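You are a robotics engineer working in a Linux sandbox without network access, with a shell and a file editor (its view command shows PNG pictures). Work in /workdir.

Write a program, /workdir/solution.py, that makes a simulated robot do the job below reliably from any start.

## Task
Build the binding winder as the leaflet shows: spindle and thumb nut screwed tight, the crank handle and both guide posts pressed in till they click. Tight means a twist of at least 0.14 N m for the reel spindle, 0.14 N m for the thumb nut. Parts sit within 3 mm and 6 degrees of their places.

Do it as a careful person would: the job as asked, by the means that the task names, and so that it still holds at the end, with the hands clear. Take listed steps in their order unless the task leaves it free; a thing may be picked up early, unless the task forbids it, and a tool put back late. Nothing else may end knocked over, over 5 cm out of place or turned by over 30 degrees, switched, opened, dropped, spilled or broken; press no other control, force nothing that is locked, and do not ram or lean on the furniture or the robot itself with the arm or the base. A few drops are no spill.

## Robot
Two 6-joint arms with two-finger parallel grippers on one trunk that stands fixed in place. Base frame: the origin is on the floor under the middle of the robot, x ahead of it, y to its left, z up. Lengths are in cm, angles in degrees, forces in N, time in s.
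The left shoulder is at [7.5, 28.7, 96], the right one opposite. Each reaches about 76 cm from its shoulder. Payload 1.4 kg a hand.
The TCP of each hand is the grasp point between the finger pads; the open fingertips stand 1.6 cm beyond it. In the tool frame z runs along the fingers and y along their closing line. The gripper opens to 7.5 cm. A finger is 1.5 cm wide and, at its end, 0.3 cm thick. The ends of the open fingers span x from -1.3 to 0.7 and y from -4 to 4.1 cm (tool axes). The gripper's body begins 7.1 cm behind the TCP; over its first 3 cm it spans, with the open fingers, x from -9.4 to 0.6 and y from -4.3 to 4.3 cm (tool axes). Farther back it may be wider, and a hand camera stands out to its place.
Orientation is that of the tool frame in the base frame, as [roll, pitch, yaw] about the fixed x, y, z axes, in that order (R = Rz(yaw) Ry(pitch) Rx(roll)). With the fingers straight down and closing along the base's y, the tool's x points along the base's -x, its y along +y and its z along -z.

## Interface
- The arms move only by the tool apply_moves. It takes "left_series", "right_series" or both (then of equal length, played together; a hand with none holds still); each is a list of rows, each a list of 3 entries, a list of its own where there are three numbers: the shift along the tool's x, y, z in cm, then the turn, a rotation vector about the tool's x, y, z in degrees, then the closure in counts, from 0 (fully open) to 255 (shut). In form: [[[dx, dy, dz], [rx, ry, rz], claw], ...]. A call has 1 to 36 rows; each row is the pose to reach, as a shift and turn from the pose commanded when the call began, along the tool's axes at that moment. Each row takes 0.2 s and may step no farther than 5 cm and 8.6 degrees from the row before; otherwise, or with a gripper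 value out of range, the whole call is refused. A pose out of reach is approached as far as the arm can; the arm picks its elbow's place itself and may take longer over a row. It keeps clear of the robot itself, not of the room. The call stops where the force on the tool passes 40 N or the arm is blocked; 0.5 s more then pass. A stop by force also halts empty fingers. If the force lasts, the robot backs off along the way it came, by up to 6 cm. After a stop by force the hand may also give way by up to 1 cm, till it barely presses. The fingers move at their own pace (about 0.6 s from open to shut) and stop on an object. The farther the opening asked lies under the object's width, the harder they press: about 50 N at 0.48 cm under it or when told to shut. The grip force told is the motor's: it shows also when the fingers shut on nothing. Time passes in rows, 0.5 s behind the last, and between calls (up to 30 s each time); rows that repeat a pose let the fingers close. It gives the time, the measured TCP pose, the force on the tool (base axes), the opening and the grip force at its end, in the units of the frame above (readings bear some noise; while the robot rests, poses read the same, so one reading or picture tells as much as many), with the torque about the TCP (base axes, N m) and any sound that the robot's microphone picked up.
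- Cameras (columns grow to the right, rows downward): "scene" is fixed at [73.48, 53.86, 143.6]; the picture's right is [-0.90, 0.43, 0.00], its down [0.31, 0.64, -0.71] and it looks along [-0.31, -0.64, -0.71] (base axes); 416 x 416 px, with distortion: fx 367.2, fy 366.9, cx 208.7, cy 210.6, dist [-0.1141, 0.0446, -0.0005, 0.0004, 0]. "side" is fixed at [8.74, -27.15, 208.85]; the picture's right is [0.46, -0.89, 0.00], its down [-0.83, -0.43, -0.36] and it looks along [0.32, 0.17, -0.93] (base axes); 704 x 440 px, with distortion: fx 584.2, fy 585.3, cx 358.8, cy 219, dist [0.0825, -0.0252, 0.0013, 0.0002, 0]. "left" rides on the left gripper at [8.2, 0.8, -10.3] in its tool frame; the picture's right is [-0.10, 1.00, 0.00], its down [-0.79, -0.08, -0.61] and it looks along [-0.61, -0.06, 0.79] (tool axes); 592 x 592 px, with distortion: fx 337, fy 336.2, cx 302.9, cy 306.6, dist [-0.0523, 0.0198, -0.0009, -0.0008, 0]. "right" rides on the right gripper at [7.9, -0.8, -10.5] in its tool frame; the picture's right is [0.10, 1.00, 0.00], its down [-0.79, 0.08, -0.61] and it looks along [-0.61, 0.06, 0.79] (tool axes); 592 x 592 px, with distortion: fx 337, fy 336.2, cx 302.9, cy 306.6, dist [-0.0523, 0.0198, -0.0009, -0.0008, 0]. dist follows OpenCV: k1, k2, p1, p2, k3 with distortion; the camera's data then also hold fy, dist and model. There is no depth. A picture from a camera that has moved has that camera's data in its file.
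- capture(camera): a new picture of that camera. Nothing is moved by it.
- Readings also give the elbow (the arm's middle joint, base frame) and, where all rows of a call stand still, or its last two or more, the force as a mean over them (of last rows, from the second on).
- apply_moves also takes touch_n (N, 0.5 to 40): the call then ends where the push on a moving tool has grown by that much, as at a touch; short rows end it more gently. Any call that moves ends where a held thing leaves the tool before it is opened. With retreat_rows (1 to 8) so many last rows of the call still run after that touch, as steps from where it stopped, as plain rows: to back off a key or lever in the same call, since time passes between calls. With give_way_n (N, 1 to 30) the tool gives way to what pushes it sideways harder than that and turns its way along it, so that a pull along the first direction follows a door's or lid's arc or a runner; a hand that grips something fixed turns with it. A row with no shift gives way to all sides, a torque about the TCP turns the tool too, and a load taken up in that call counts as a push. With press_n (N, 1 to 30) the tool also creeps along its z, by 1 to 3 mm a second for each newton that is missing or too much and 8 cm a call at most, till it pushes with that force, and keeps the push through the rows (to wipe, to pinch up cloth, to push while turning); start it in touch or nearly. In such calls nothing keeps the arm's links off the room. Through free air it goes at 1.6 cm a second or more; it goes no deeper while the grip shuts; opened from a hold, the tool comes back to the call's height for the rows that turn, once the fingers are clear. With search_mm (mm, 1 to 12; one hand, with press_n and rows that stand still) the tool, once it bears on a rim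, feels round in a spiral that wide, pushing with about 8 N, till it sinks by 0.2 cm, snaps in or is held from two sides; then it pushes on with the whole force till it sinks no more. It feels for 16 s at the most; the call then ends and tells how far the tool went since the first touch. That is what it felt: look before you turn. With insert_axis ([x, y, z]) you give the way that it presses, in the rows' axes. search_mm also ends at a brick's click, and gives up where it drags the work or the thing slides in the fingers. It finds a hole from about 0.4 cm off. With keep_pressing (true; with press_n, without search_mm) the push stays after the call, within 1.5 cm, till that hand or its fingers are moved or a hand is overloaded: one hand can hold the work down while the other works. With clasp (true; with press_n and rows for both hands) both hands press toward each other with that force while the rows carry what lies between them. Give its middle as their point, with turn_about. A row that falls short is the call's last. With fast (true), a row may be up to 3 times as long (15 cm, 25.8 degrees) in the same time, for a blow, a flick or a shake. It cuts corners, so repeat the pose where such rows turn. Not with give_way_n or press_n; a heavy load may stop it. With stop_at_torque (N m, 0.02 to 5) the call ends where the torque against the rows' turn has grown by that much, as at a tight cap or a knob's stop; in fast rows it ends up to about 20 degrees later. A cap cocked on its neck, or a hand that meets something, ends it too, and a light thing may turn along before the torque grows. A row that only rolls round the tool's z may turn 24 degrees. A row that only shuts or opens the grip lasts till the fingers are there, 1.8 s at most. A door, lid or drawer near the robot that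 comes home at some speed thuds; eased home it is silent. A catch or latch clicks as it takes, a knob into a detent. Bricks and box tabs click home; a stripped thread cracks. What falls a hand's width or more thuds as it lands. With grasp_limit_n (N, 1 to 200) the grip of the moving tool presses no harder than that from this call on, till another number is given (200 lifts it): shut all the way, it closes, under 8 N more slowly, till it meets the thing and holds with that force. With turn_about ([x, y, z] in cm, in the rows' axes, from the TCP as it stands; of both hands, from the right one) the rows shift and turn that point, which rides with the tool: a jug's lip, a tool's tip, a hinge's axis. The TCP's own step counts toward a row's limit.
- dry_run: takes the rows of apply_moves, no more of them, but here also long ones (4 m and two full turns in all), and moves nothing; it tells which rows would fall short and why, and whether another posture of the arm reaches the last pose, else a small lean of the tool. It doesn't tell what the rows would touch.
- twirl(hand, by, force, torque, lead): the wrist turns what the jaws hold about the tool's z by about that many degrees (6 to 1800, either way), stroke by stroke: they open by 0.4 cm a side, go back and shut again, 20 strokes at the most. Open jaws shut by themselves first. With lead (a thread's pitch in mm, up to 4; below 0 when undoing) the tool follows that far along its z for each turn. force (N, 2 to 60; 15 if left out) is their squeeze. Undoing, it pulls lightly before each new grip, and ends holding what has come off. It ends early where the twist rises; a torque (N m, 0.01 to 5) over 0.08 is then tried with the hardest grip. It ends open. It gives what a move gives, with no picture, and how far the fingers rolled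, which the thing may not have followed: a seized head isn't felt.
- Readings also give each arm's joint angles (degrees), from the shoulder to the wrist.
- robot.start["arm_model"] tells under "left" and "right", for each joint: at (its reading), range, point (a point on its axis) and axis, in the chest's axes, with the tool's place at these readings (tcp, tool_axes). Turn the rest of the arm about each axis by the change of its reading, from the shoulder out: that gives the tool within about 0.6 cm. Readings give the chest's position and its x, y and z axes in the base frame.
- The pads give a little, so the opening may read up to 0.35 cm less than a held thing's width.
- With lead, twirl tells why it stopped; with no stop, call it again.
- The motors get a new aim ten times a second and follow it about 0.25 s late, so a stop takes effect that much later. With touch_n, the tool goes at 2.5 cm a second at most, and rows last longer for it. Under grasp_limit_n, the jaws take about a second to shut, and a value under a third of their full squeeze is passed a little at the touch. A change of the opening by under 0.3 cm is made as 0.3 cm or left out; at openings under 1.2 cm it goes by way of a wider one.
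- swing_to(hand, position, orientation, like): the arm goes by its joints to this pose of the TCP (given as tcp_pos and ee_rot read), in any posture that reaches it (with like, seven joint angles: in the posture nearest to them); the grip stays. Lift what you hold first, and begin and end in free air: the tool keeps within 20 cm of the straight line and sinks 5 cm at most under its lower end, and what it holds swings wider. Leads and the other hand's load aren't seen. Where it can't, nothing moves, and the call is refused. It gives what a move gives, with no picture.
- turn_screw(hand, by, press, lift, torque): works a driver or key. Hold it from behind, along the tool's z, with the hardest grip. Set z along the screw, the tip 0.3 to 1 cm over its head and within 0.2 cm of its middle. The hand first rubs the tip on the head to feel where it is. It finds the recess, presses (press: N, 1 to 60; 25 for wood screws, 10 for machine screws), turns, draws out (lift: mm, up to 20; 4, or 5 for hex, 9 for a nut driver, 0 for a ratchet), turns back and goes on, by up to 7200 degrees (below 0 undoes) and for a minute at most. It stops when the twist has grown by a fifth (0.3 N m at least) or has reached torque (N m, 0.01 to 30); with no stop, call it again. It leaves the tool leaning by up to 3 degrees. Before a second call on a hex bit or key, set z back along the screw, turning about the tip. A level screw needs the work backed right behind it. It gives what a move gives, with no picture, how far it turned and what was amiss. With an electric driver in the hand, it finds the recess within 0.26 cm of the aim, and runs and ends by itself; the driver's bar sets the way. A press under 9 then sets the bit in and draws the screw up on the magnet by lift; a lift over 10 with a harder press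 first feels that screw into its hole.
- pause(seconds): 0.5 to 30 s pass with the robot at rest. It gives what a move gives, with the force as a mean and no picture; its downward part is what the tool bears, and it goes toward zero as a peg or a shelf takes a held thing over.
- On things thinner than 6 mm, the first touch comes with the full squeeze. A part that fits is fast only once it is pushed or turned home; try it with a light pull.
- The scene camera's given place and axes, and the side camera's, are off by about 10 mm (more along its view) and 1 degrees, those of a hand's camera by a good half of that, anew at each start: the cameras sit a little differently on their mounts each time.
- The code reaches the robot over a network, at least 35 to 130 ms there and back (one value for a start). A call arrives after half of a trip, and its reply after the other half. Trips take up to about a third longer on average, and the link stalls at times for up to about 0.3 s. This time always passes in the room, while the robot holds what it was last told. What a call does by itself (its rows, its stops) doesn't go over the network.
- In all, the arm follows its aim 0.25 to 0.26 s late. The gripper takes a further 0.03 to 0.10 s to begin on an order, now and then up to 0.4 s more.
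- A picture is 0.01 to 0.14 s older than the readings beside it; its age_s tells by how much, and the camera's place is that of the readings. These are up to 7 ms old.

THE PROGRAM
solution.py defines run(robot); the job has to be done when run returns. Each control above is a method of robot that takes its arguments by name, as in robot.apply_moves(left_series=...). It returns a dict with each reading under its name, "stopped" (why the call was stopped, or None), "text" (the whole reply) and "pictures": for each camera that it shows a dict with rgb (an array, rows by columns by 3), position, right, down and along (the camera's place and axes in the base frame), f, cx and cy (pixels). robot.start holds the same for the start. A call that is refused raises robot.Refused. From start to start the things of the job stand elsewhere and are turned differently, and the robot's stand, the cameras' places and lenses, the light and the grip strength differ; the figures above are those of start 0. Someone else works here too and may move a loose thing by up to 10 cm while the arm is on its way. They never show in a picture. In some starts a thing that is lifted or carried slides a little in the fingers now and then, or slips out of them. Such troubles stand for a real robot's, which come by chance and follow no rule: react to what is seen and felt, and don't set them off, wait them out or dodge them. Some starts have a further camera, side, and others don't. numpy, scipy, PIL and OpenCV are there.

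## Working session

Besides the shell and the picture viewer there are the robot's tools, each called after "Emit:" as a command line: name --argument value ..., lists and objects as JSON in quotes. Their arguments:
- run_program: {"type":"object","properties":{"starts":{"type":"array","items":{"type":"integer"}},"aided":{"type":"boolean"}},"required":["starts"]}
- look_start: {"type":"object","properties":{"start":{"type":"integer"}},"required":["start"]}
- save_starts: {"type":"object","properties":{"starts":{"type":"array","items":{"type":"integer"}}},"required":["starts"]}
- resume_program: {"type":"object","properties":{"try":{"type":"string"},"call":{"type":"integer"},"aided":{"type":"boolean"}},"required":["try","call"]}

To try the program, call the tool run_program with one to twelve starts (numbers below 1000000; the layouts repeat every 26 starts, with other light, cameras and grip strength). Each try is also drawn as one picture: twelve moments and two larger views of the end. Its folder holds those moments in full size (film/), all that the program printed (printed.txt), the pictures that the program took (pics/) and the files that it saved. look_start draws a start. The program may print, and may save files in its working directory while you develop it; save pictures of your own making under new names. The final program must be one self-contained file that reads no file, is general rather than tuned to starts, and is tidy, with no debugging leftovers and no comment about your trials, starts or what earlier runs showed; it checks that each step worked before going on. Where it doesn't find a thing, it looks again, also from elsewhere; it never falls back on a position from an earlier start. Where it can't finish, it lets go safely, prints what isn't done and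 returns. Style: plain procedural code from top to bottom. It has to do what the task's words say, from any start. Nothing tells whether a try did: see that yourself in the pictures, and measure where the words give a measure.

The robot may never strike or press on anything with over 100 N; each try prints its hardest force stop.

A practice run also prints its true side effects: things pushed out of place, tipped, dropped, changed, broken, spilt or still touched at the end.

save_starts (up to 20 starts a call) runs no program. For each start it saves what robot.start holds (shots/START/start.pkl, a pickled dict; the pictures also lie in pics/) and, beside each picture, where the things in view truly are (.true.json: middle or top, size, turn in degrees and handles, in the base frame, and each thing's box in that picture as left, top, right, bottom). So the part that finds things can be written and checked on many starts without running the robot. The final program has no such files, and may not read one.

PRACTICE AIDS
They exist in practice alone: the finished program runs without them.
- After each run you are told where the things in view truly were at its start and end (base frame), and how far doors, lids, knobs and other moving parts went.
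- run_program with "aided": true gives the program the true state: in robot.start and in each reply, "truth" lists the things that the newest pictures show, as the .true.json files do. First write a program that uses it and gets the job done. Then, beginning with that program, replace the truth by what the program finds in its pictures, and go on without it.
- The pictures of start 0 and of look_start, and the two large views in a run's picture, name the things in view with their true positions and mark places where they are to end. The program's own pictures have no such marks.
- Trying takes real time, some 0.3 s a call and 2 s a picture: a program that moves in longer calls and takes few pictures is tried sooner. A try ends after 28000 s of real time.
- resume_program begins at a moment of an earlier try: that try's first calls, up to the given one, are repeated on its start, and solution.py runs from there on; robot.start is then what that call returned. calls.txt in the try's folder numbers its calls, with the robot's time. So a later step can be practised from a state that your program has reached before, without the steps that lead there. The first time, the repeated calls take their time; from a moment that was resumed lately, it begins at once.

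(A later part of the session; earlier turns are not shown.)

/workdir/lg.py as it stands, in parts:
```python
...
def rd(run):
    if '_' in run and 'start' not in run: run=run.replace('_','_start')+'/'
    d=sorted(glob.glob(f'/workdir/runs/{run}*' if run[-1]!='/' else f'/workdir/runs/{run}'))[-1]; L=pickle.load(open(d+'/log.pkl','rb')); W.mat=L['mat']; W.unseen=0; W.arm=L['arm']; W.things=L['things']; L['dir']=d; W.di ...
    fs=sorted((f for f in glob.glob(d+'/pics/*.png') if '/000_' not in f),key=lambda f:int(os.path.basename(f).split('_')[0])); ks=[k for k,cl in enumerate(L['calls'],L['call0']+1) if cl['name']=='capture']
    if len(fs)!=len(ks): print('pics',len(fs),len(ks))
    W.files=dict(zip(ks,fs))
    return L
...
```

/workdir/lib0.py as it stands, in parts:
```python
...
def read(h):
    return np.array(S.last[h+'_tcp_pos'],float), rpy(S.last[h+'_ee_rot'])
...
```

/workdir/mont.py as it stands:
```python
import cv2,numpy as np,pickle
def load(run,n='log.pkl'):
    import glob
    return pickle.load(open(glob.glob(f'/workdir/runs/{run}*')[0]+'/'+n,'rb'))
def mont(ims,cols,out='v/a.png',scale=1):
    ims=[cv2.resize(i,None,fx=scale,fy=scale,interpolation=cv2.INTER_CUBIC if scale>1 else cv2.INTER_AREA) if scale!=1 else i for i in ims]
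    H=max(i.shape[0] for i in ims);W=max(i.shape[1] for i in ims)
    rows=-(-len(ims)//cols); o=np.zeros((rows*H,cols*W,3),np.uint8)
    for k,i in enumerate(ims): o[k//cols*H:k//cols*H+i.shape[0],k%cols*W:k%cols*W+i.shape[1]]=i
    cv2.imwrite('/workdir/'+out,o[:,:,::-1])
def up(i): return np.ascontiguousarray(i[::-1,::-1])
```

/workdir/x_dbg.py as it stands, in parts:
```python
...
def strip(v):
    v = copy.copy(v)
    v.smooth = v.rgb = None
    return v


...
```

```bash
cd /workdir; cat src/e_fit.py; python3 - <<'E'
import lg,core as c,numpy as np
L=lg.rd('052_148')
for e in L['log']:
    if 570<=e['call']<=700 and 'post1' in e['text']:
        T=e['things'].get('post1')
        print(e['call'],e['text'][:60],None if T is None else (T[:3,3],T[:3,2]),len(e['views']))
E
```

```text
# ---------------------------------------------------------------- fitting shapes to pictures

def form_of(name):
    return SHAPES[name.rstrip("12")]


def place_of(name):
    """A thing's pose in the world, also while a hand holds it."""
    for hand, arm in world.arm.items():
        if arm.held == name:
            return tool(hand) @ arm.grip
    return world.things[name]


def moved_to(name, T):
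    """Records a thing's pose. What stands in the base or the block goes along with it."""
    box = form_of(name).box
    if box and name in world.things:
        back = inv(world.things[name])
        for other, place in world.things.items():
            x, y, z = (back @ place)[:3, 3]
            if abs(x) < box[0] / 2 and abs(y) < box[1] / 2 and z > .4:
                world.things[other] = T @ back @ place
    world.things[name] = T


def bodies_except(*names):
    return [(place_of(name), body) for name in world.things if name not in names for body in form_of(name).bodies]


def edges_for(view, name, T):
    """The outline of a thing at T, with its points a few pixels apart in the view."""
    eye, form = view.T[:3, 3], form_of(name)
    return outline(form, carry(inv(T), eye), max(norm(eye - T[:3, 3]) / view.K[0, 0] * 4, .5 if form.box else 0))


def visible_edges(view, name, T):
    """Edge points of a thing at T that the view shows: in the thing's frame, as pixels, and the edges' normals."""
    eye, (local, ways) = view.T[:3, 3], edges_for(view, name, T)
    points = carry(T, local)
    pixels = project(view, points)
    along = project(view, points + .05 * ways @ T[:3, :3].T) - pixels
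    k = np.nonzero(in_picture(view, pixels, 8) & (norm(along) > 1e-4))[0]
    k = k[~blocked(points[k], eye, [b for hand, (S, gap) in view.hands.items() for b in hand_bodies(S, gap, hand != view.hand)], .1)]
    k = k[~blocked(points[k], eye, bodies_except(name, "cream" * (name == "socket")), -.06)]
    return local[k], pixels[k], unit(along[k])[:, ::-1] * [1, -1]


def exposure(name, T, views):
    """How much of a thing at T the views would show, counted in whole outlines."""
    return sum(len(visible_edges(view, name, T)[0]) / max(len(edges_for(view, name, T)[0]), 1) for view in views)


def contrast(view, pixels, normals):
    """How sharply the colour changes across an edge at these pixels, relative to the brightness."""
    a, b = pick_pixels(view.smooth, pixels + normals), pick_pixels(view.smooth, pixels - normals)
    return norm(a - b) / (norm(a + b) / 2 + 60)


def find_edges(view, pixels, normals, reach):
    """How far along each normal the nearest clear edge lies, and how clear it is (0 to 1)."""
    steps = np.arange(-reach - .5, reach + .51, .5)
    across = pixels[:, None] + steps[:, None] * normals[:, None]
    along = 1.5 * normals[:, None, ::-1] * [1, -1]
    sharp = sum(contrast(view, across + k * along, normals[:, None]) for k in (-1, 0, 1)) / 3
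    left, middle, right = sharp[:, :-2], sharp[:, 1:-1], sharp[:, 2:]
    score = ((middle >= left) & (middle > right)) * np.minimum(middle, .2 + .2 * middle) * np.exp(-(steps[1:-1] / reach) ** 2)
    n, k = np.arange(len(pixels)), score.argmax(1)
    fine = .25 * (left - right)[n, k] / np.minimum((left - 2 * middle + right)[n, k], -1e-9)
    return steps[k + 1] + fine.clip(-.25, .25), (score[n, k] > 0) * np.clip((middle[n, k] - .025) / .08, 0, 1)


def frame_in(view, hand):
    return np.eye(4) if hand is None else view.hands[hand][0]


def edge_scores(name, T, candidates, views, step, hand=None):
    """How well the edges agree at each of several poses near T, which lie about step apart."""
    score = np.zeros(len(candidates))
    for view in views:
        F = frame_in(view, hand)
        local, _, normals = visible_edges(view, name, F @ T)
        if len(local):
            k = slice(None, None, len(local) // 120 + 1)
            pixels = project(view, carry(F @ candidates, local[k]))
            width = max(1.5, .6 * step * view.K[0, 0] / norm((F @ T)[:3, 3] - view.T[:3, 3]))
            score += np.minimum(contrast(view, pixels, width * normals[k]), .3).mean(1) * min(1, 2 * exposure(name, F @ T, [view]))
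    return score


def fit_pose(name, T, views, spread, hand=None, reaches=(6, 4, 3, 2, 2), about=None):
    """Fits a thing's pose (in the tool frame, if hand is given) to the edges in the views.

    spread tells how far it may be from T, as a turn about the point `about` on its axis and a shift.
    Returns the pose and the share of its outline that was found. The holding hand's own camera is not
    trusted for the distance: a seventh unknown takes up the size at which it sees the thing."""
    pivot = pose((0, 0, form_of(name).top / 2 if about is None else about))
    start, d, share = T @ pivot, np.zeros(7), 0
    prior = np.diag(np.r_[spread, .6] ** -2.0)
    for reach in reaches:
        trials, found = nudged(start, d[:6] + np.eye(7, 6, -1) * 1e-3) @ inv(pivot), []
        for view in views:
            F = frame_in(view, hand)
            sight = unit(start[:3, 3] - (inv(F) @ view.T)[:3, 3]) * (view.hand == hand)
            seen = F @ pose(d[6] * sight) @ trials
            local, pixels, normals = visible_edges(view, name, seen[0])
            if len(local) > 3:
                rows = (((project(view, carry(seen[1:], local)) - pixels) * normals).sum(-1) / 1e-3).T
                found.append((np.column_stack([rows, rows[:, 3:] @ sight]), *find_edges(view, pixels, normals, reach),
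                              np.full(len(local), min(1, (60 if hand is None else 25) / len(local)))))
        if not found:
            return trials[0], 0
        A, miss, clear, count = (np.concatenate(column) for column in zip(*found))
        step = np.zeros(7)
        for scale in (reach / 2, reach / 3, reach / 3):
            weight = .5 * clear / (1 + ((miss - A @ step) / scale) ** 2) ** 2
            step = np.linalg.solve((A.T * weight) @ A + prior, A.T @ (weight * miss) - prior @ d)
        d = d + step
        share = np.average((clear > .3) & (np.abs(miss - A @ step) < 1.2), weights=count)
    return nudged(start, d[:6]) @ inv(pivot), share


def fit_nearby(name, T, views, spread, content):
    """Like fit_pose. A fit can cling to the wrong edges, so one whose share is under content is tried again from places around."""
    best = fit_pose(name, T, views, spread)
    for step in np.vstack([circle(.6, 0, count=6), circle(1.2, 0, count=10)]) if best[1] < content else ():
        other, share = fit_pose(name, shifted(T, step), views, spread)
        if share > best[1] + .05:
            best = other, share
    return best
571 sight post1 0.00 0.60 [ 0.31 -0.54 -0.35 -0.11  0.08  0.05]  (array([63.33, 11.38, 79.43]), array([-0.  , -0.01,  1.  ])) 1
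573 TROUBLE post1 the post1 slipped out of the fingers  (array([63.53, 11.42, 74.3 ]), array([-0.01,  0.  ,  1.  ])) 0
585 inspect post1 0.37 [ 0.   -1.57  0.14] (array([63.41, 11.38, 74.3 ]), array([-0.,  0.,  1.])) 2
587 confirm post1 0.06 [-0.    0.   -0.   -0.06 -0.16  0.  ] (array([63.41, 11.38, 74.3 ]), array([-0.,  0.,  1.])) 1
587 guess post1 [73.75 10.02 74.3 ] 0.00 0.24 (array([63.41, 11.38, 74.3 ]), array([-0.,  0.,  1.])) 0
587 guess post1 [69.91 18.3  74.99] 89.89 0.50 (array([63.41, 11.38, 74.3 ]), array([-0.,  0.,  1.])) 0
587 guess post1 [69.49  7.39 75.  ] 90.04 0.52 (array([63.41, 11.38, 74.3 ]), array([-0.,  0.,  1.])) 0
587 guess post1 [69.9  18.3  74.99] 89.91 0.50 (array([63.41, 11.38, 74.3 ]), array([-0.,  0.,  1.])) 0
587 guess post1 [69.49  7.39 74.99] 89.99 0.52 (array([63.41, 11.38, 74.3 ]), array([-0.,  0.,  1.])) 0
587 guess post1 [69.45  5.77 74.99] 89.96 0.42 (array([63.41, 11.38, 74.3 ]), array([-0.,  0.,  1.])) 0
587 guess post1 [69.48 16.56 74.99] 90.00 0.13 (array([63.41, 11.38, 74.3 ]), array([-0.,  0.,  1.])) 0
587 guess post1 [53.52  1.37 75.89] 0.01 0.16 (array([63.41, 11.38, 74.3 ]), array([-0.,  0.,  1.])) 0
587 guess post1 [53.59  6.88 74.99] 90.01 0.00 (array([63.41, 11.38, 74.3 ]), array([-0.,  0.,  1.])) 0
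587 guess post1 [48.76 -2.92 74.99] 89.99 0.00 (array([63.41, 11.38, 74.3 ]), array([-0.,  0.,  1.])) 0
587 guess post1 [48.21 -0.35 75.  ] 90.00 0.00 (array([63.41, 11.38, 74.3 ]), array([-0.,  0.,  1.])) 0
587 guess post1 [53.62  9.13 74.99] 90.01 0.00 (array([63.41, 11.38, 74.3 ]), array([-0.,  0.,  1.])) 0
587 guess post1 [53.72  6.9  75.  ] 90.05 0.00 (array([63.41, 11.38, 74.3 ]), array([-0.,  0.,  1.])) 0
587 guess post1 [48.53 -2.69 75.  ] 90.01 0.00 (array([63.41, 11.38, 74.3 ]), array([-0.,  0.,  1.])) 0
587 guess post1 [70.65  6.19 74.29] 0.00 0.30 (array([63.41, 11.38, 74.3 ]), array([-0.,  0.,  1.])) 0
587 guess post1 [74.21 -2.18 74.97] 89.88 0.19 (array([63.41, 11.38, 74.3 ]), array([-0.,  0.,  1.])) 0
587 guess post1 [68.09  6.42 74.99] 90.03 0.11 (array([63.41, 11.38, 74.3 ]), array([-0.,  0.,  1.])) 0
587 guess post1 [71.08  5.69 74.99] 90.01 0.31 (array([63.41, 11.38, 74.3 ]), array([-0.,  0.,  1.])) 0
587 guess post1 [74.32 -4.83 74.99] 90.02 0.22 (array([63.41, 11.38, 74.3 ]), array([-0.,  0.,  1.])) 0
587 guess post1 [68.35  6.9  74.99] 89.89 0.06 (array([63.41, 11.38, 74.3 ]), array([-0.,  0.,  1.])) 0
587 guess post1 [72.44 -3.17 75.  ] 90.02 0.06 (array([63.41, 11.38, 74.3 ]), array([-0.,  0.,  1.])) 0
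587 find_in post1 0.50 (array([63.41, 11.38, 74.3 ]), array([-0.,  0.,  1.])) 1
591 confirm post1 0.14 [-0.01  0.    1.65 -0.24 -0.06  0.01] (array([69.91, 18.3 , 74.99]), array([-0.04, -1.  ,  0.  ])) 2
591 guess post1 [73.47 12.26 74.3 ] 0.00 0.31 (array([69.91, 18.3 , 74.99]), array([-0.04, -1.  ,  0.  ])) 0
591 guess post1 [77.75 20.36 74.67] 88.22 0.28 (array([69.91, 18.3 , 74.99]), array([-0.04, -1.  ,  0.  ])) 0
591 guess post1 [71.3  11.78 75.04] 91.87 0.26 (array([69.91, 18.3 , 74.99]), array([-0.04, -1.  ,  0.  ])) 0
591 guess post1 [72.66 12.18 74.98] 89.88 0.39 (array([69.91, 18.3 , 74.99]), array([-0.04, -1.  ,  0.  ])) 0
591 guess post1 [73.6  22.87 74.97] 89.75 0.25 (array([69.91, 18.3 , 74.99]), array([-0.04, -1.  ,  0.  ])) 0
591 guess post1 [72.53  9.74 75.03] 90.24 0.34 (array([69.91, 18.3 , 74.99]), array([-0.04, -1.  ,  0.  ])) 0
591 guess post1 [72.84 20.53 74.97] 89.77 0.34 (array([69.91, 18.3 , 74.99]), array([-0.04, -1.  ,  0.  ])) 0
591 guess post1 [51.34 -1.04 74.3 ] 0.00 0.00 (array([69.91, 18.3 , 74.99]), array([-0.04, -1.  ,  0.  ])) 0
591 guess post1 [51.3   4.23 74.99] 89.97 0.00 (array([69.91, 18.3 , 74.99]), array([-0.04, -1.  ,  0.  ])) 0
591 guess post1 [50.57 -6.67 74.99] 89.99 0.00 (array([69.91, 18.3 , 74.99]), array([-0.04, -1.  ,  0.  ])) 0
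591 guess post1 [48.39 -6.68 75.  ] 89.99 0.00 (array([69.91, 18.3 , 74.99]), array([-0.04, -1.  ,  0.  ])) 0
591 guess post1 [49.53  4.18 75.  ] 90.01 0.00 (array([69.91, 18.3 , 74.99]), array([-0.04, -1.  ,  0.  ])) 0
591 guess post1 [45.76 -5.02 75.  ] 90.00 0.00 (array([69.91, 18.3 , 74.99]), array([-0.04, -1.  ,  0.  ])) 0
591 guess post1 [50.53  4.81 75.  ] 90.00 0.00 (array([69.91, 18.3 , 74.99]), array([-0.04, -1.  ,  0.  ])) 0
591 guess post1 [73.23  6.81 74.3 ] 0.00 0.26 (array([69.91, 18.3 , 74.99]), array([-0.04, -1.  ,  0.  ])) 0
591 guess post1 [73.84  4.06 75.04] 90.41 0.35 (array([69.91, 18.3 , 74.99]), array([-0.04, -1.  ,  0.  ])) 0
591 guess post1 [71.37 15.09 75.02] 90.44 0.50 (array([69.91, 18.3 , 74.99]), array([-0.04, -1.  ,  0.  ])) 0
591 guess post1 [73.49 13.62 74.99] 89.79 0.46 (array([69.91, 18.3 , 74.99]), array([-0.04, -1.  ,  0.  ])) 0
591 guess post1 [71.26  3.2  75.01] 90.12 0.60 (array([69.91, 18.3 , 74.99]), array([-0.04, -1.  ,  0.  ])) 0
591 guess post1 [71.72 13.73 74.98] 89.79 0.43 (array([69.91, 18.3 , 74.99]), array([-0.04, -1.  ,  0.  ])) 0
591 guess post1 [75.76  2.92 75.05] 90.42 0.39 (array([69.91, 18.3 , 74.99]), array([-0.04, -1.  ,  0.  ])) 0
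591 find_in post1 0.60 (array([69.91, 18.3 , 74.99]), array([-0.04, -1.  ,  0.  ])) 2
595 confirm post1 0.16 [-0.02 -1.2  -4.95 -0.59 -0.11 -0.02] (array([71.26,  3.2 , 75.01]), array([ 0.13,  0.99, -0.  ])) 2
595 guess post1 [71.98  9.02 74.3 ] 0.00 0.26 (array([71.26,  3.2 , 75.01]), array([ 0.13,  0.99, -0.  ])) 0
595 guess post1 [69.49  7.26 74.99] 89.79 0.50 (array([71.26,  3.2 , 75.01]), array([ 0.13,  0.99, -0.  ])) 0
595 guess post1 [69.37 18.2  74.98] 89.70 0.46 (array([71.26,  3.2 , 75.01]), array([ 0.13,  0.99, -0.  ])) 0
595 guess post1 [75.61 11.55 74.6 ] 72.49 0.27 (array([71.26,  3.2 , 75.01]), array([ 0.13,  0.99, -0.  ])) 0
595 guess post1 [64.78 12.75 79.2 ] 114.82 0.29 (array([71.26,  3.2 , 75.01]), array([ 0.13,  0.99, -0.  ])) 0
595 guess post1 [74.66  7.4  74.64] 73.05 0.31 (array([71.26,  3.2 , 75.01]), array([ 0.13,  0.99, -0.  ])) 0
595 guess post1 [65.83 13.31 78.13] 107.40 0.30 (array([71.26,  3.2 , 75.01]), array([ 0.13,  0.99, -0.  ])) 0
595 guess post1 [53.19  7.58 74.3 ] 0.00 0.16 (array([71.26,  3.2 , 75.01]), array([ 0.13,  0.99, -0.  ])) 0
595 guess post1 [53.58  8.45 75.  ] 90.01 0.12 (array([71.26,  3.2 , 75.01]), array([ 0.13,  0.99, -0.  ])) 0
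595 guess post1 [51.03 -2.11 74.93] 87.03 0.23 (array([71.26,  3.2 , 75.01]), array([ 0.13,  0.99, -0.  ])) 0
595 guess post1 [53.41  9.52 75.  ] 89.99 0.00 (array([71.26,  3.2 , 75.01]), array([ 0.13,  0.99, -0.  ])) 0
595 guess post1 [49.33 -0.61 75.  ] 90.01 0.00 (array([71.26,  3.2 , 75.01]), array([ 0.13,  0.99, -0.  ])) 0
595 guess post1 [53.22  1.25 75.  ] 89.97 0.00 (array([71.26,  3.2 , 75.01]), array([ 0.13,  0.99, -0.  ])) 0
595 guess post1 [50.3  11.77 75.  ] 90.03 0.00 (array([71.26,  3.2 , 75.01]), array([ 0.13,  0.99, -0.  ])) 0
595 guess post1 [71.85 12.46 74.3 ] 0.00 0.23 (array([71.26,  3.2 , 75.01]), array([ 0.13,  0.99, -0.  ])) 0
595 guess post1 [74.34 18.49 74.99] 89.91 0.24 (array([71.26,  3.2 , 75.01]), array([ 0.13,  0.99, -0.  ])) 0
595 guess post1 [69.02  8.99 75.  ] 90.09 0.26 (array([71.26,  3.2 , 75.01]), array([ 0.13,  0.99, -0.  ])) 0
595 guess post1 [74.84 17.7  74.64] 73.08 0.25 (array([71.26,  3.2 , 75.01]), array([ 0.13,  0.99, -0.  ])) 0
595 guess post1 [66.23 11.7  78.13] 107.40 0.21 (array([71.26,  3.2 , 75.01]), array([ 0.13,  0.99, -0.  ])) 0
595 guess post1 [75.55 18.22 75.  ] 90.01 0.19 (array([71.26,  3.2 , 75.01]), array([ 0.13,  0.99, -0.  ])) 0
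595 guess post1 [69.36  9.64 74.99] 90.06 0.20 (array([71.26,  3.2 , 75.01]), array([ 0.13,  0.99, -0.  ])) 0
595 guess post1 [66.   -8.89 74.3 ] 0.00 0.08 (array([71.26,  3.2 , 75.01]), array([ 0.13,  0.99, -0.  ])) 0
595 guess post1 [50.49 -9.02 74.99] 90.02 0.20 (array([71.26,  3.2 , 75.01]), array([ 0.13,  0.99, -0.  ])) 0
595 guess post1 [61.18 -9.5  74.98] 89.89 0.23 (array([71.26,  3.2 , 75.01]), array([ 0.13,  0.99, -0.  ])) 0
595 guess post1 [64.11 -9.6  74.99] 90.03 0.23 (array([71.26,  3.2 , 75.01]), array([ 0.13,  0.99, -0.  ])) 0
595 guess post1 [53.2  -9.17 74.99] 89.92 0.21 (array([71.26,  3.2 , 75.01]), array([ 0.13,  0.99, -0.  ])) 0
595 guess post1 [49.86 -8.73 75.  ] 90.00 0.00 (array([71.26,  3.2 , 75.01]), array([ 0.13,  0.99, -0.  ])) 0
595 guess post1 [48.93  2.15 75.  ] 90.00 0.00 (array([71.26,  3.2 , 75.01]), array([ 0.13,  0.99, -0.  ])) 0
595 find_in post1 0.50 (array([71.26,  3.2 , 75.01]), array([ 0.13,  0.99, -0.  ])) 2
599 confirm post1 0.35 [-0.04 -3.61  8.54  0.94  0.07  0.01] (array([69.49,  7.26, 74.99]), array([0.02, 1.  , 0.  ])) 2
599 guess post1 [73.07  8.01 74.3 ] 0.00 0.16 (array([69.49,  7.26, 74.99]), array([0.02, 1.  , 0.  ])) 0
599 guess post1 [73.28 12.41 74.64] 68.11 0.49 (array([69.49,  7.26, 74.99]), array([0.02, 1.  , 0.  ])) 0
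599 guess post1 [65.06 16.24 78.22] 108.12 0.57 (array([69.49,  7.26, 74.99]), array([0.02, 1.  , 0.  ])) 0
599 guess post1 [72.81 12.27 74.75] 70.56 0.32 (array([69.49,  7.26, 74.99]), array([0.02, 1.  , 0.  ])) 0
599 guess post1 [65.22 19.18 78.35] 109.46 0.49 (array([69.49,  7.26, 74.99]), array([0.02, 1.  , 0.  ])) 0
599 guess post1 [70.7  12.44 74.98] 89.92 0.25 (array([69.49,  7.26, 74.99]), array([0.02, 1.  , 0.  ])) 0
599 guess post1 [69.67 23.06 75.  ] 90.17 0.19 (array([69.49,  7.26, 74.99]), array([0.02, 1.  , 0.  ])) 0
599 guess post1 [75.93  6.27 73.99] 0.00 0.30 (array([69.49,  7.26, 74.99]), array([0.02, 1.  , 0.  ])) 0
599 guess post1 [77.69  0.37 74.62] 87.83 0.34 (array([69.49,  7.26, 74.99]), array([0.02, 1.  , 0.  ])) 0
599 guess post1 [72.38  9.99 75.05] 91.75 0.33 (array([69.49,  7.26, 74.99]), array([0.02, 1.  , 0.  ])) 0
599 guess post1 [71.31  5.39 74.98] 89.77 0.37 (array([69.49,  7.26, 74.99]), array([0.02, 1.  , 0.  ])) 0
599 guess post1 [74.72 -4.25 75.02] 90.33 0.44 (array([69.49,  7.26, 74.99]), array([0.02, 1.  , 0.  ])) 0
599 guess post1 [77.82 -1.85 74.33] 76.72 0.43 (array([69.49,  7.26, 74.99]), array([0.02, 1.  , 0.  ])) 0
599 guess post1 [69.68  4.12 75.06] 91.95 0.50 (array([69.49,  7.26, 74.99]), array([0.02, 1.  , 0.  ])) 0
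599 guess post1 [73.07  7.99 74.3 ] 0.00 0.17 (array([69.49,  7.26, 74.99]), array([0.02, 1.  , 0.  ])) 0
599 guess post1 [82.35  7.95 74.65] 88.06 0.27 (array([69.49,  7.26, 74.99]), array([0.02, 1.  , 0.  ])) 0
599 guess post1 [71.21 11.65 75.03] 91.84 0.33 (array([69.49,  7.26, 74.99]), array([0.02, 1.  , 0.  ])) 0
599 guess post1 [71.85 11.34 75.  ] 90.09 0.17 (array([69.49,  7.26, 74.99]), array([0.02, 1.  , 0.  ])) 0
599 guess post1 [75.4  21.5  74.98] 89.85 0.20 (array([69.49,  7.26, 74.99]), array([0.02, 1.  , 0.  ])) 0
599 guess post1 [72.45 10.95 74.97] 89.94 0.14 (array([69.49,  7.26, 74.99]), array([0.02, 1.  , 0.  ])) 0
599 guess post1 [73.65 21.78 75.  ] 90.16 0.27 (array([69.49,  7.26, 74.99]), array([0.02, 1.  , 0.  ])) 0
599 guess post1 [57.49 -8.09 74.3 ] 0.00 0.49 (array([69.49,  7.26, 74.99]), array([0.02, 1.  , 0.  ])) 0
599 guess post1 [74.22 -5.96 74.8 ] 82.42 0.33 (array([69.49,  7.26, 74.99]), array([0.02, 1.  , 0.  ])) 0
599 guess post1 [ 64.41 -10.45  76.52] 100.44 0.38 (array([69.49,  7.26, 74.99]), array([0.02, 1.  , 0.  ])) 0
599 guess post1 [73.83 -5.29 75.  ] 90.10 0.41 (array([69.49,  7.26, 74.99]), array([0.02, 1.  , 0.  ])) 0
599 guess post1 [63.82 -9.6  75.  ] 90.08 0.57 (array([69.49,  7.26, 74.99]), array([0.02, 1.  , 0.  ])) 0
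599 guess post1 [51.22 -7.51 74.99] 89.97 0.00 (array([69.49,  7.26, 74.99]), array([0.02, 1.  , 0.  ])) 0
599 guess post1 [62.07 -8.77 74.99] 89.99 0.00 (array([69.49,  7.26, 74.99]), array([0.02, 1.  , 0.  ])) 0
599 find_in post1 0.57 (array([69.49,  7.26, 74.99]), array([0.02, 1.  , 0.  ])) 2
599 TROUBLE post1 no hand gets at the post1  (array([65.06, 16.24, 78.22]), array([ 0.67, -0.68, -0.31])) 0
613 confirm post1 0.13 [-11.72  11.05   3.55   0.13   0.06  -0.1 (array([65.08, 16.24, 78.22]), array([ 0.67, -0.68, -0.31])) 2
613 guess post1 [48.57  5.95 74.3 ] 0.00 0.00 (array([65.08, 16.24, 78.22]), array([ 0.67, -0.68, -0.31])) 0
613 guess post1 [47.79 -2.11 74.99] 89.97 0.00 (array([65.08, 16.24, 78.22]), array([ 0.67, -0.68, -0.31])) 0
613 guess post1 [53.33  7.3  74.99] 90.03 0.00 (array([65.08, 16.24, 78.22]), array([ 0.67, -0.68, -0.31])) 0
613 guess post1 [53.41  4.6  74.99] 90.01 0.00 (array([65.08, 16.24, 78.22]), array([ 0.67, -0.68, -0.31])) 0
613 guess post1 [49.92 -5.75 75.  ] 89.95 0.00 (array([65.08, 16.24, 78.22]), array([ 0.67, -0.68, -0.31])) 0
613 guess post1 [74.79 10.77 74.3 ] 0.00 0.25 (array([65.08, 16.24, 78.22]), array([ 0.67, -0.68, -0.31])) 0
613 guess post1 [74.91  7.67 74.66] 73.14 0.20 (array([65.08, 16.24, 78.22]), array([ 0.67, -0.68, -0.31])) 0
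613 guess post1 [65.65 13.15 78.13] 107.42 0.25 (array([65.08, 16.24, 78.22]), array([ 0.67, -0.68, -0.31])) 0
613 guess post1 [76.42 14.37 74.59] 72.55 0.14 (array([65.08, 16.24, 78.22]), array([ 0.67, -0.68, -0.31])) 0
613 guess post1 [66.47 12.6  78.15] 109.12 0.24 (array([65.08, 16.24, 78.22]), array([ 0.67, -0.68, -0.31])) 0
613 guess post1 [75.13  9.87 74.58] 71.69 0.27 (array([65.08, 16.24, 78.22]), array([ 0.67, -0.68, -0.31])) 0
613 guess post1 [65.18 12.94 78.76] 110.53 0.22 (array([65.08, 16.24, 78.22]), array([ 0.67, -0.68, -0.31])) 0
613 guess post1 [ 66.11 -10.9   74.3 ] 0.00 0.22 (array([65.08, 16.24, 78.22]), array([ 0.67, -0.68, -0.31])) 0
613 guess post1 [53.35  3.32 75.  ] 89.98 0.00 (array([65.08, 16.24, 78.22]), array([ 0.67, -0.68, -0.31])) 0
613 guess post1 [50.76 -7.29 75.  ] 89.97 0.00 (array([65.08, 16.24, 78.22]), array([ 0.67, -0.68, -0.31])) 0
613 guess post1 [ 53.34 -11.52  74.99] 90.02 0.03 (array([65.08, 16.24, 78.22]), array([ 0.67, -0.68, -0.31])) 0
613 guess post1 [63.55 -7.63 74.98] 89.98 0.04 (array([65.08, 16.24, 78.22]), array([ 0.67, -0.68, -0.31])) 0
613 guess post1 [ 53.07 -11.71  74.99] 89.95 0.00 (array([65.08, 16.24, 78.22]), array([ 0.67, -0.68, -0.31])) 0
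613 guess post1 [50.7  -1.05 74.99] 89.99 0.00 (array([65.08, 16.24, 78.22]), array([ 0.67, -0.68, -0.31])) 0
613 guess post1 [70.65  5.39 74.3 ] 0.00 0.14 (array([65.08, 16.24, 78.22]), array([ 0.67, -0.68, -0.31])) 0
613 guess post1 [68.9   4.22 75.01] 90.05 0.36 (array([65.08, 16.24, 78.22]), array([ 0.67, -0.68, -0.31])) 0
613 guess post1 [68.42 -6.56 75.  ] 89.97 0.48 (array([65.08, 16.24, 78.22]), array([ 0.67, -0.68, -0.31])) 0
613 guess post1 [70.3   6.16 74.99] 89.96 0.20 (array([65.08, 16.24, 78.22]), array([ 0.67, -0.68, -0.31])) 0
613 guess post1 [68.54 -4.48 74.99] 90.00 0.55 (array([65.08, 16.24, 78.22]), array([ 0.67, -0.68, -0.31])) 0
613 guess post1 [68.91  4.12 75.  ] 90.01 0.35 (array([65.08, 16.24, 78.22]), array([ 0.67, -0.68, -0.31])) 0
613 guess post1 [68.41 -6.76 75.  ] 90.00 0.46 (array([65.08, 16.24, 78.22]), array([ 0.67, -0.68, -0.31])) 0
613 find_in post1 0.55 (array([65.08, 16.24, 78.22]), array([ 0.67, -0.68, -0.31])) 2
617 confirm post1 1.00 [-0.    0.    0.21 -0.17  0.01 -0.  ] (array([68.54, -4.48, 74.99]), array([0.04, 1.  , 0.  ])) 2
617 TROUBLE post1 no hand gets at the post1  (array([68.36, -4.47, 74.99]), array([ 0.04,  1.  , -0.  ])) 0
631 confirm post1 1.00 [-0.    0.   -0.03  0.04  0.01  0.  ] (array([68.36, -4.47, 74.99]), array([ 0.04,  1.  , -0.  ])) 2
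631 TROUBLE post1 no hand gets at the post1  (array([68.41, -4.46, 74.99]), array([ 0.04,  1.  , -0.  ])) 0
645 confirm post1 1.00 [-0.    0.    0.04 -0.01  0.    0.  ] (array([68.41, -4.46, 74.99]), array([ 0.04,  1.  , -0.  ])) 2
645 TROUBLE post1 no hand gets at the post1  (array([68.4 , -4.46, 74.99]), array([ 0.04,  1.  , -0.  ])) 0
659 confirm post1 1.00 [-0.    0.    0.01  0.01  0.01  0.  ] (array([68.4 , -4.46, 74.99]), array([ 0.04,  1.  , -0.  ])) 2
659 TROUBLE post1 no hand gets at the post1  (array([68.41, -4.45, 74.99]), array([ 0.04,  1.  , -0.  ])) 0
673 confirm post1 1.00 [-0.    0.   -0.   -0.    0.01  0.  ] (array([68.41, -4.45, 74.99]), array([ 0.04,  1.  , -0.  ])) 2
673 TROUBLE post1 no hand gets at the post1  (array([68.41, -4.43, 74.99]), array([ 0.04,  1.  , -0.  ])) 0
```

```bash
cd /workdir; cat > t76.py <<'E'
import lg,glob,os,pickle,collections
cnt=collections.Counter(); n=0
for d in sorted(glob.glob('runs/0[345]*')):
    if not os.path.exists(d+'/log.pkl'): continue
    try: L=pickle.load(open(d+'/log.pkl','rb'))
    except Exception as x: print(d,'unreadable'); continue
    tr=[(e['call'],' '.join(e['text'].split())[8:70]) for e in L['log'] if e['text'].startswith('TROUBLE')]
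    n+=1
    end=open(d+'/printed.txt').read().strip().split('\n')[-1][:60]
    sl=[t for t in tr if 'slipped' in t[1]]
    if sl or 'built' not in end: print(d[5:],L['call0'],[(c,t.split()[0]) for c,t in sl],len(tr),'' if 'built' in end else end)
print(n)
E
python3 t76.py
```

```text
030_start14 371 [] 0 [] None
031_start28 0 [(64, 'spindle')] 1 
031_start39 0 [(84, 'spindle')] 1 
032_start34 566 [] 0 [] None
033_start38 155 [] 0 -125:150=-0.17 -120:155=-0.15 -115:160=-0.11 -110:165=-0.07 
034_start34 566 [] 0 [] None
035_start41 0 [(289, 'cream')] 1 
035_start50 0 [] 7 Not done: crank, post1, post2 (no grip reaches both the cran
035_start55 0 [(284, 'cream')] 1 
036_start50 494 [] 0 [] None
037_start53 0 [(332, 'cream')] 2 
037_start76 0 [] 11 Not done: crank, post1, post2 (no place to put the crank dow
038_start76 486 [] 0 [] None
039_start76 504 [] 0 [] None
040_start65 0 [(63, 'spindle'), (374, 'nut')] 2 
040_start68 0 [] 15 Not done: spindle, spacer, teal, roll, cream, nut, crank, po
040_start72 0 [(356, 'nut')] 1 
041_start68 48 [] 1 [] None
042_start68 78 [] 0 True None
043_start68 81 [] 1 True None
044_start77 0 [(343, 'nut')] 1 
044_start85 0 [(296, 'cream')] 1 
046_start113 0 [] 2 Not done: spindle, spacer, teal, roll, cream, nut, crank, po
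047_start113 0 [] 8 Not done: teal, roll, cream, nut, crank, post1, post2 (no ha
047_start123 0 [(62, 'spindle')] 1 
047_start124 0 [] 7 Not done: nut, crank, post1, post2 (the nut does not get tig
048_start129 0 [] 8 Not done: crank, post1, post2 (the crank is not to be found)
048_start134 0 [(442, 'crank')] 7 Not done: crank, post1, post2 (no hand gets at the crank)
048_start135 0 [] 7 Not done: crank, post1, post2 (no hand gets at the crank)
049_start135 503 [] 0 [] None
050_start134 472 [] 1 [] None
051_start143 0 [(307, 'cream')] 1 
051_start144 0 [(69, 'spindle')] 2 
052_start148 0 [(573, 'post1')] 7 Not done: post1, post2 (no hand gets at the post1)
052_start149 0 [(286, 'cream')] 1 
121
```

```bash
cd /workdir; cat src/i_act.py; sed -n 1,135p src/c_shapes.py
```

```text
# ---------------------------------------------------------------- picking and putting down

def holder(name):
    return next((hand for hand in HANDS if world.arm[hand].held == name), None)


def approach(name, hand, grasp, hold):
    """Brings the open fingers near a grasp, which is given in the part's frame, and checks there that the part is still in place."""
    world.arm[hand].hold, world.trying = hold, (hand, world.things[name] @ grasp)
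    park(OTHER[hand])
    travel(hand, joints_for(hand, above(hand, world.things[name] @ grasp, hold.opening))[0], hold.opening)
    view = look(hand)
    T, share = fit_pose(name, world.things[name], [view], [.3, .3, .5, .08, .08, .03])
    note("approach", name, share, view.located, gap_between(T, world.things[name]), view=view)
    if share < (.23 if world.doubted == name else .32) and exposure(name, T, [view]) > .15:
        world.doubted = name
        raise Trouble("the " + name + " is no longer where it was")
    return T


def shut_on(name, hand, hold, force):
    set_fingers(hand, 0, force, 4)
    gap = world.arm[hand].gap
    if not -.4 < gap - hold.width < .25:
        note("badgap", name, gap)
        raise Trouble("the fingers did not get the " + name)


def seated_grip(grip, hold):
    """A part's pose in the tool frame, once the closing fingers have centred it."""
    point, axis = carry(grip, hold.height * UP), grip[:3, 2]
    level = unit(axis * [1, 0, 1]) if hold.across else axis
    return shifted(turned(grip, point, np.degrees(np.cross(axis, level))), (0, -point[1], 0))


def sight_held(hand, views, wary=False, convincing=.85):
    """Measures how the part lies in the hand. It may have slid between the fingers, a little or all along its length.

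    That is looked into unless the share of its outline found in place is convincing. The small rings show too little
    of themselves: they are taken to lie as they were gripped, unless wary."""
    arm = world.arm[hand]
    name, height = arm.held, carry(inv(arm.grip), PAD)[2]
    pivot, axis, small = carry(arm.grip, height * UP), arm.grip[:3, 2], name in ("spacer", "nut")
    spread = [.15] * 3 + [.04] * 3 if small else [2.5, 3, 2.5, .3, .15, .3] if name == "crank" else [1, 3, 1, .3, .15, .3]

    def fit(start):
        grip, share = fit_pose(name, start, views, spread, hand, about=carry(inv(start), PAD)[2])
        return grip, share * min(1, 1.3 * shown(grip) / max(shown(arm.grip), .01))

    def shown(grip):
        return sum(exposure(name, view.hands[hand][0] @ grip, [view]) for view in views)

    grip, share = fit(arm.grip)
    near = np.arange(-1.2, 1.3, .15), np.arange(-1.2, 1.3, .15), [0.0] if small else np.arange(-24, 25, 3.0)
    far = np.arange(height - form_of(name).top, height, .25), np.arange(-.6, .7, .3), np.arange(-90, 91, 5.0)
    searches = [(near, .15, convincing, 1), (far, .3, max(enough(name), .45), .13)]
    for ranges, step, content, doubt in searches[:wary and len(views) > 1] if small else searches:
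        along, across, turn = (a.ravel() for a in np.meshgrid(*ranges))
        slid = pose(pivot, spin(1, turn)) @ pose(np.outer(along, axis) + np.outer(across, np.cross(axis, [0, 1, 0])) - pivot) @ arm.grip
        scores = edge_scores(name, arm.grip, slid, views, step, hand) if share < content else None
        for _ in range(0 if scores is None else 4):
            k = scores.argmax()
            other, other_share = fit(slid[k])
            moved = gap_between(other, arm.grip)
            other_share -= min(doubt, .04 + (.1 * norm(carry(other, height * UP) - pivot) + .004 * norm(moved[:3])) / len(views) ** 2)
            if other_share > share:
                grip, share = other, other_share
            scores[(np.hypot(along - along[k], across - across[k]) < 2.4 * step) & (np.abs(turn - turn[k]) < 47 * step)] = 0
    note("sight", name, 0.0, share, gap_between(grip, arm.grip), arm.gap, view=views)
    arm.grip = grip


def take(name, plan):
    """Grips a part as planned."""
    hand, arm = plan.hand, world.arm[plan.hand]
    note("plan", name, hand, 180 - tilt(plan.hold.poses[0]), plan.hold.height, plan.hold.opening, plan.final, plan.cost)
    T = approach(name, hand, plan.pick, plan.hold)
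    grasp = T @ plan.pick
    glide(hand, shifted(grasp, .25 * way_off(grasp)), .5)
    world.clicked.discard(name)
    world.off_thread.discard(name)
    home_in(hand, grasp, carry(grasp, PAD), .15, height_tolerance=.1)
    note("at", name, gap_between(tool(hand), grasp))
    shut_on(name, hand, plan.hold, 200 if name in PRESSED else 45)
    arm.held, arm.grip = name, seated_grip(inv(tool(hand)) @ T, plan.hold)


def pick(name, plan):
    """Grips a part, lifts it and measures how it lies in the hand. Its weight is learnt anew."""
    hand, arm = plan.hand, world.arm[plan.hand]
    take(name, plan)
    arm.lag[-1], arm.lag_spread[-1], arm.lag_spread[:, -1] = LAG_MEAN[-1], 0, np.diag(LAG_SPREAD ** 2)[-1]
    try:
        rise(hand)
    except Trouble:
        set_fingers(hand, plan.hold.opening, 200)
        arm.held = None
        raise
    sight_held(hand, [look(hand)])


def tool_for(hand, goal, near):
    """The tool pose that has the held part at goal, turned about the part's axis to be like the pose near."""
    T = goal @ inv(world.arm[hand].grip)
    M = goal[:3, :3].T @ near[:3, :3] @ T[:3, :3].T @ goal[:3, :3]
    return turned(T, goal[:3, 3], goal[:3, 2] * np.degrees(np.arctan2(M[1, 0] - M[0, 1], M[0, 0] + M[1, 1])))


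def let_go(hand):
    arm = world.arm[hand]
    if arm.held:
        world.things[arm.held], arm.held = place_of(arm.held), None
    set_fingers(hand, arm.hold.opening, 200)
    rise(hand)


def put_down(hand, stops):
    """Sets the held part down at the best of the stops."""
    arm = world.arm[hand]
    name, level, askew = arm.held, free_spots(arm.held, relief()), free_spots(arm.held, relief(), askew=True)
    for spots, short in ((stops, .3), (level, .3), (level, 1.0), (askew, .3), (askew, 1.0), (askew, 2.0)):
        choice = plan_place(hand, [(shifted(T, short * UP), *more) for T, *more in spots])
        if choice:
            break
    else:
        raise Trouble("no place to put the " + name + " down")
    goal, near = shifted(choice[0], -short * UP), choice[1]
    world.trying = hand, near
    travel(hand, joints_for(hand, above(hand, near, arm.gap))[0])
    sight_held(hand, [look(hand)])
    glide(hand, shifted(tool_for(hand, goal, near), (short - .35) * UP), .4)
    miss = middle_of(name, place_of(name)) - middle_of(name, goal)
    note("down", name, short, gap_between(tool(hand), tool_for(hand, goal, near)))
    let_go(hand)
    world.things[name] = shifted(goal, miss * [1, 1, 0])


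def empty_hands(keep=None):
    for hand, arm in world.arm.items():
        if arm.held not in (None, keep):
            put_down(hand, [])


def rake(name):
    """Pulls a part that can't be gripped where it lies out into the open."""
    hand, start, way = plan_rake(name)
    note("rake", name, hand, 180 - tilt(start), heading(start[:3, 2]), way)
    world.trying = hand, start
    park(OTHER[hand])
    travel(hand, joints_for(hand, above(hand, start, RAKE_GAP))[0], RAKE_GAP)
    look(hand)
    glide(hand, start, .5)
    drive(hand, paced(hand, joint_path(hand, line(tool(hand), shifted(start, RAKE_STROKE * way))), .3))
    world.things[name] = shifted(world.things[name], RAKE_STROKE / 2 * way)
    rise(hand)


def fetch(name):
    """Gets a part into a hand with a grip that suits its place. Returns the hand, where to let go, and the tool's pose there."""
    for _ in range(5):
        stops = []
        if not holder(name):
            plan = plan_move(name, goals_for(name))
            if not np.isfinite(plan.cost):
                rake(name)
                find(name)
                continue
            pick(name, plan)
            stops = [] if plan.final else plan.stops
        hand = holder(name)
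        choice = None if stops else plan_place(hand, goals_for(name))
        if choice:
            return hand, *choice
        put_down(hand, stops)
        find(name)
    raise Trouble("no good grip on the " + name)


def bring_out(name):
    """Moves a part to an open place on the mat if the steps before its own would shut it in."""
    empty_hands()
    if name in world.things and plan_ahead(name):
        find(name)
        plan = plan_ahead(name)
        if plan:
            pick(name, plan)
            put_down(plan.hand, plan.stops)
            find(name)


# ---------------------------------------------------------------- shapes

def circle(radius, z, x=0.0, y=0.0, count=16):
    a = np.arange(count) * 2 * np.pi / count
    return np.column_stack([x + radius * np.cos(a), y + radius * np.sin(a), np.full(count, z)])


def corners(x, y, z):
    return np.array([[a, b, c] for a in x for b in y for c in z], float)


def hull(points):
    """A convex body: its faces' planes, its vertices and its bounding ball."""
    points = np.asarray(points, float)
    middle = (points.min(0) + points.max(0)) / 2
    return SimpleNamespace(planes=np.unique(ConvexHull(points).equations.round(5), axis=0), points=points,
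                           middle=middle, radius=norm(points - middle).max())


def skin(body, spacing):
    """Points all over a convex body, about that far apart."""
    points = [body.points]
    for triangle in body.points[ConvexHull(body.points).simplices]:
        n = int(2 * norm(triangle - np.roll(triangle, 1, 0)).max() / spacing) + 1
        points.append(np.array([(i, j, n - i - j) for i in range(n + 1) for j in range(n + 1 - i)]) @ triangle / n)
    points = np.vstack(points)
    return points[np.unique(np.round(points / spacing), axis=0, return_index=True)[1]]


def shape(cones=(), holes=(), box=None):
    """Cones are (r0, r1, z0, z1, x, y), holes (r, z, x, y); a box is its length, width and height."""
    cones = [tuple(c) + (0, 0)[:6 - len(c)] for c in cones]
    bodies = [hull(np.vstack([circle(r0, z0, x, y), circle(r1, z1, x, y)])) for r0, r1, z0, z1, x, y in cones]
    if box:
        bodies.append(hull(corners((-box[0] / 2, box[0] / 2), (-box[1] / 2, box[1] / 2), (0, box[2]))))
    rims = {(r, z, x, y) for r0, r1, z0, z1, x, y in cones for r, z in ((r0, z0), (r1, z1))}
    rims |= {tuple(h) + (0, 0)[:4 - len(h)] for h in holes}
    surface = np.vstack([skin(body, 1.5) for body in bodies])
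    rough = np.unique(np.vstack([surface] + [body.points for body in bodies]), axis=0)
    return SimpleNamespace(cones=cones, rims=sorted(rims), box=box, bodies=bodies, top=rough[:, 2].max(), skin=surface, rough=rough,
                           weight=surface.mean(0) * UP)


BASE_TOP = 2.7
STUD = np.array([4.5, 0, BASE_TOP])
POST_HOLES = np.array([[-6.0, 2.5, BASE_TOP], [-10.0, -2.5, BASE_TOP]])
BLOCK_SEATS = np.array([[x, 0, .6] for x in (-4.2, 0, 4.2)])
SOCKET = np.array([4.5, 0, 2.05])
SHAPES = {
    "base": shape([(.4, .4, BASE_TOP, 3.95, *STUD[:2]), (.4, .3, 3.95, 4.1, *STUD[:2])],
                  [(.37, BASE_TOP, *hole[:2]) for hole in POST_HOLES], (26, 13.6, BASE_TOP)),
    "block": shape([], [(.33, 1.8, *seat[:2]) for seat in BLOCK_SEATS], (13, 4.5, 1.8)),
    "spindle": shape([(1.8, 1.8, 0, 1.6), (1.8, 1.6, 1.6, 1.8), (.6, .6, 1.8, 10.7), (.32, .32, 10.7, 11.95)], [(.4, 0)]),
    "spacer": shape([(2, 2, 0, .9)], [(.62, .9), (.62, 0)]),
    "teal": shape([(5.6, 5.6, 0, .33), (1.5, 1.5, .33, 1.58)], [(.6, 1.58), (.6, 0)]),
    "roll": shape([(2.8, 2.8, 0, 5.8)], [(1.63, 5.8), (1.63, 0)]),
    "cream": shape([(1.5, 1.5, 0, .88), (5.62, 5.62, .88, 1.16), (1.35, 1.35, 1.16, 2.38), (.78, .78, 1.16, SOCKET[2], *SOCKET[:2])],
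                   [(.6, 2.38), (.28, SOCKET[2], *SOCKET[:2])]),
    "socket": shape([(.78, .78, 1.16, SOCKET[2], *SOCKET[:2])], [(.28, SOCKET[2], *SOCKET[:2])]),
    "nut": shape([(1, 1, 0, .5), (1.45, 1.45, .5, 1.45)], [(.37, 1.45), (.37, 0)]),
    "crank": shape([(.15, .26, 0, .15), (.26, .26, .15, .75), (.7, .94, .75, 3.3), (.94, .58, 3.3, 3.63)]),
    "post": shape([(.35, .35, 0, 1.2), (.7, .7, 1.2, 10.65), (.7, .52, 10.65, 10.92)]),
}
SHAPES["socket"].bodies = SHAPES["cream"].bodies

# One finger, with its pad at y = 0, and the rest of the hand; all in the tool frame.
FINGER = [hull([(-.6, 0, 1.55), (.55, 0, 1.55), (-.6, .3, 1.55), (.55, .3, 1.55), (-2.6, .9, -.8), (.6, .9, -.8),
                (-5.1, 0, -3.5), (-5.1, 2.3, -3.5), (-5.1, 0, -6.2), (-5.1, 3.0, -6.2), (.8, 0, -6.2), (.8, 3.0, -6.2), (.8, 2.6, -5)]),
          hull([(-5.1, y, z) for y in (0, 2.6) for z in (-3.5, -7.1)] + [(-9.4, y, z) for y in (0, 2.6) for z in (-5.3, -7.1)])]
FINGERS = {1: FINGER, -1: [hull(body.points * [1, -1, 1]) for body in FINGER]}
PALM = [hull(corners((-9.4, .8), (-4.4, 4.4), (-8.8, -6.2))),
        hull(np.vstack([circle(3.1, z, -4.4, count=8) for z in (-8.8, -20)])),
        hull(corners((-1.5, 7), (-1.2, 1.2), (-12.8, -12))),
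        hull(corners((-1.1, 1.1), (-2.1, 2.1), (-1.1, 1.1)) @ spin(1, 37.6) + (8.4, 0, -12.2))]
FINGER_SKIN = np.vstack([skin(body, 1.2) for body in FINGER] + [body.points for body in FINGER])
PALM_SKIN = np.vstack([skin(body, spacing) for body, spacing in zip(PALM, (1.2, 1.6, 1.2, 1.2))] + [PALM[3].points])
PAD = np.array([0, 0, 1.0])
SIGHT_LINE = np.linspace([8, 0, -10.4], PAD, 12)[:-3]


def hand_bodies(T, gap, camera=True):
    fingers = [(T @ pose((0, s * gap / 2, 0)), body) for s in (1, -1) for body in FINGERS[s]]
    return fingers + [(T, body) for body in PALM[:4 if camera else 2]]


def hand_skin(gap):
    finger = FINGER_SKIN + [0, gap / 2, 0]
    return np.vstack([finger, finger * [1, -1, 1], PALM_SKIN])


def blocked(points, eye, bodies, margin):
    """Which points lie behind one of the convex bodies, grown by margin, as seen from eye."""
    hidden = np.zeros(len(points), bool)
    way = unit(points - eye)
    for T, body in bodies:
        middle = carry(T, body.middle) - eye
        k = np.nonzero(~hidden & (middle @ middle - np.maximum(way @ middle, 0) ** 2 < (body.radius + .5) ** 2))[0]
        if len(k):
            normals = body.planes[:, :3] @ T[:3, :3].T
            near = (points[k] - T[:3, 3]) @ normals.T + body.planes[:, 3] - margin
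            rate = (eye - points[k]) @ normals.T
            t = -near / np.where(np.abs(rate) < 1e-9, 1e-9, rate)
            hidden[k] = np.where(rate < 0, t, 0).max(1).clip(0) < np.where(rate >= 0, t, 1).min(1).clip(max=1)
    return hidden


def outline(form, eye, spacing):
    """Points on the edges of a shape as seen from eye, and the edges' directions; all in the shape's frame."""
    points, ways = [], []

    def add_line(a, b):
        count = int(norm(b - a) / spacing) + 1
        points.append(a + np.outer((np.arange(count) + .5) / count, b - a))
        ways.append(np.tile(unit(b - a), (count, 1)))

    for r, z, x, y in form.rims:
        ring = circle(r, z, x, y, int(np.clip(6.3 * r / spacing, 10, 90)))
        points.append(ring)
        ways.append(np.cross(UP, ring - (x, y, z)) / r)
    for r0, r1, z0, z1, x, y in form.cones:
        level = eye[:2] - (x, y)
        edge_on = (r0 + (r1 - r0) * (eye[2] - z0) / (z1 - z0)) / max(norm(level), 1e-6)
        if abs(edge_on) < 1:
            for a in np.radians(heading(level)) + np.arccos(edge_on) * np.array([1, -1]):
                out = np.array([np.cos(a), np.sin(a), 0])
                add_line(r0 * out + (x, y, z0), r1 * out + (x, y, z1))
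    if form.box:
        c = form.bodies[-1].points
        for i, j in [(i, i + bit) for i in range(8) for bit in (1, 2, 4) if not i & bit]:
            add_line(c[i], c[j])
    points, ways = np.vstack(points), np.vstack(ways)
    seen = ~blocked(points, eye, [(np.eye(4), body) for body in form.bodies], -.01)
    return points[seen], ways[seen]
```

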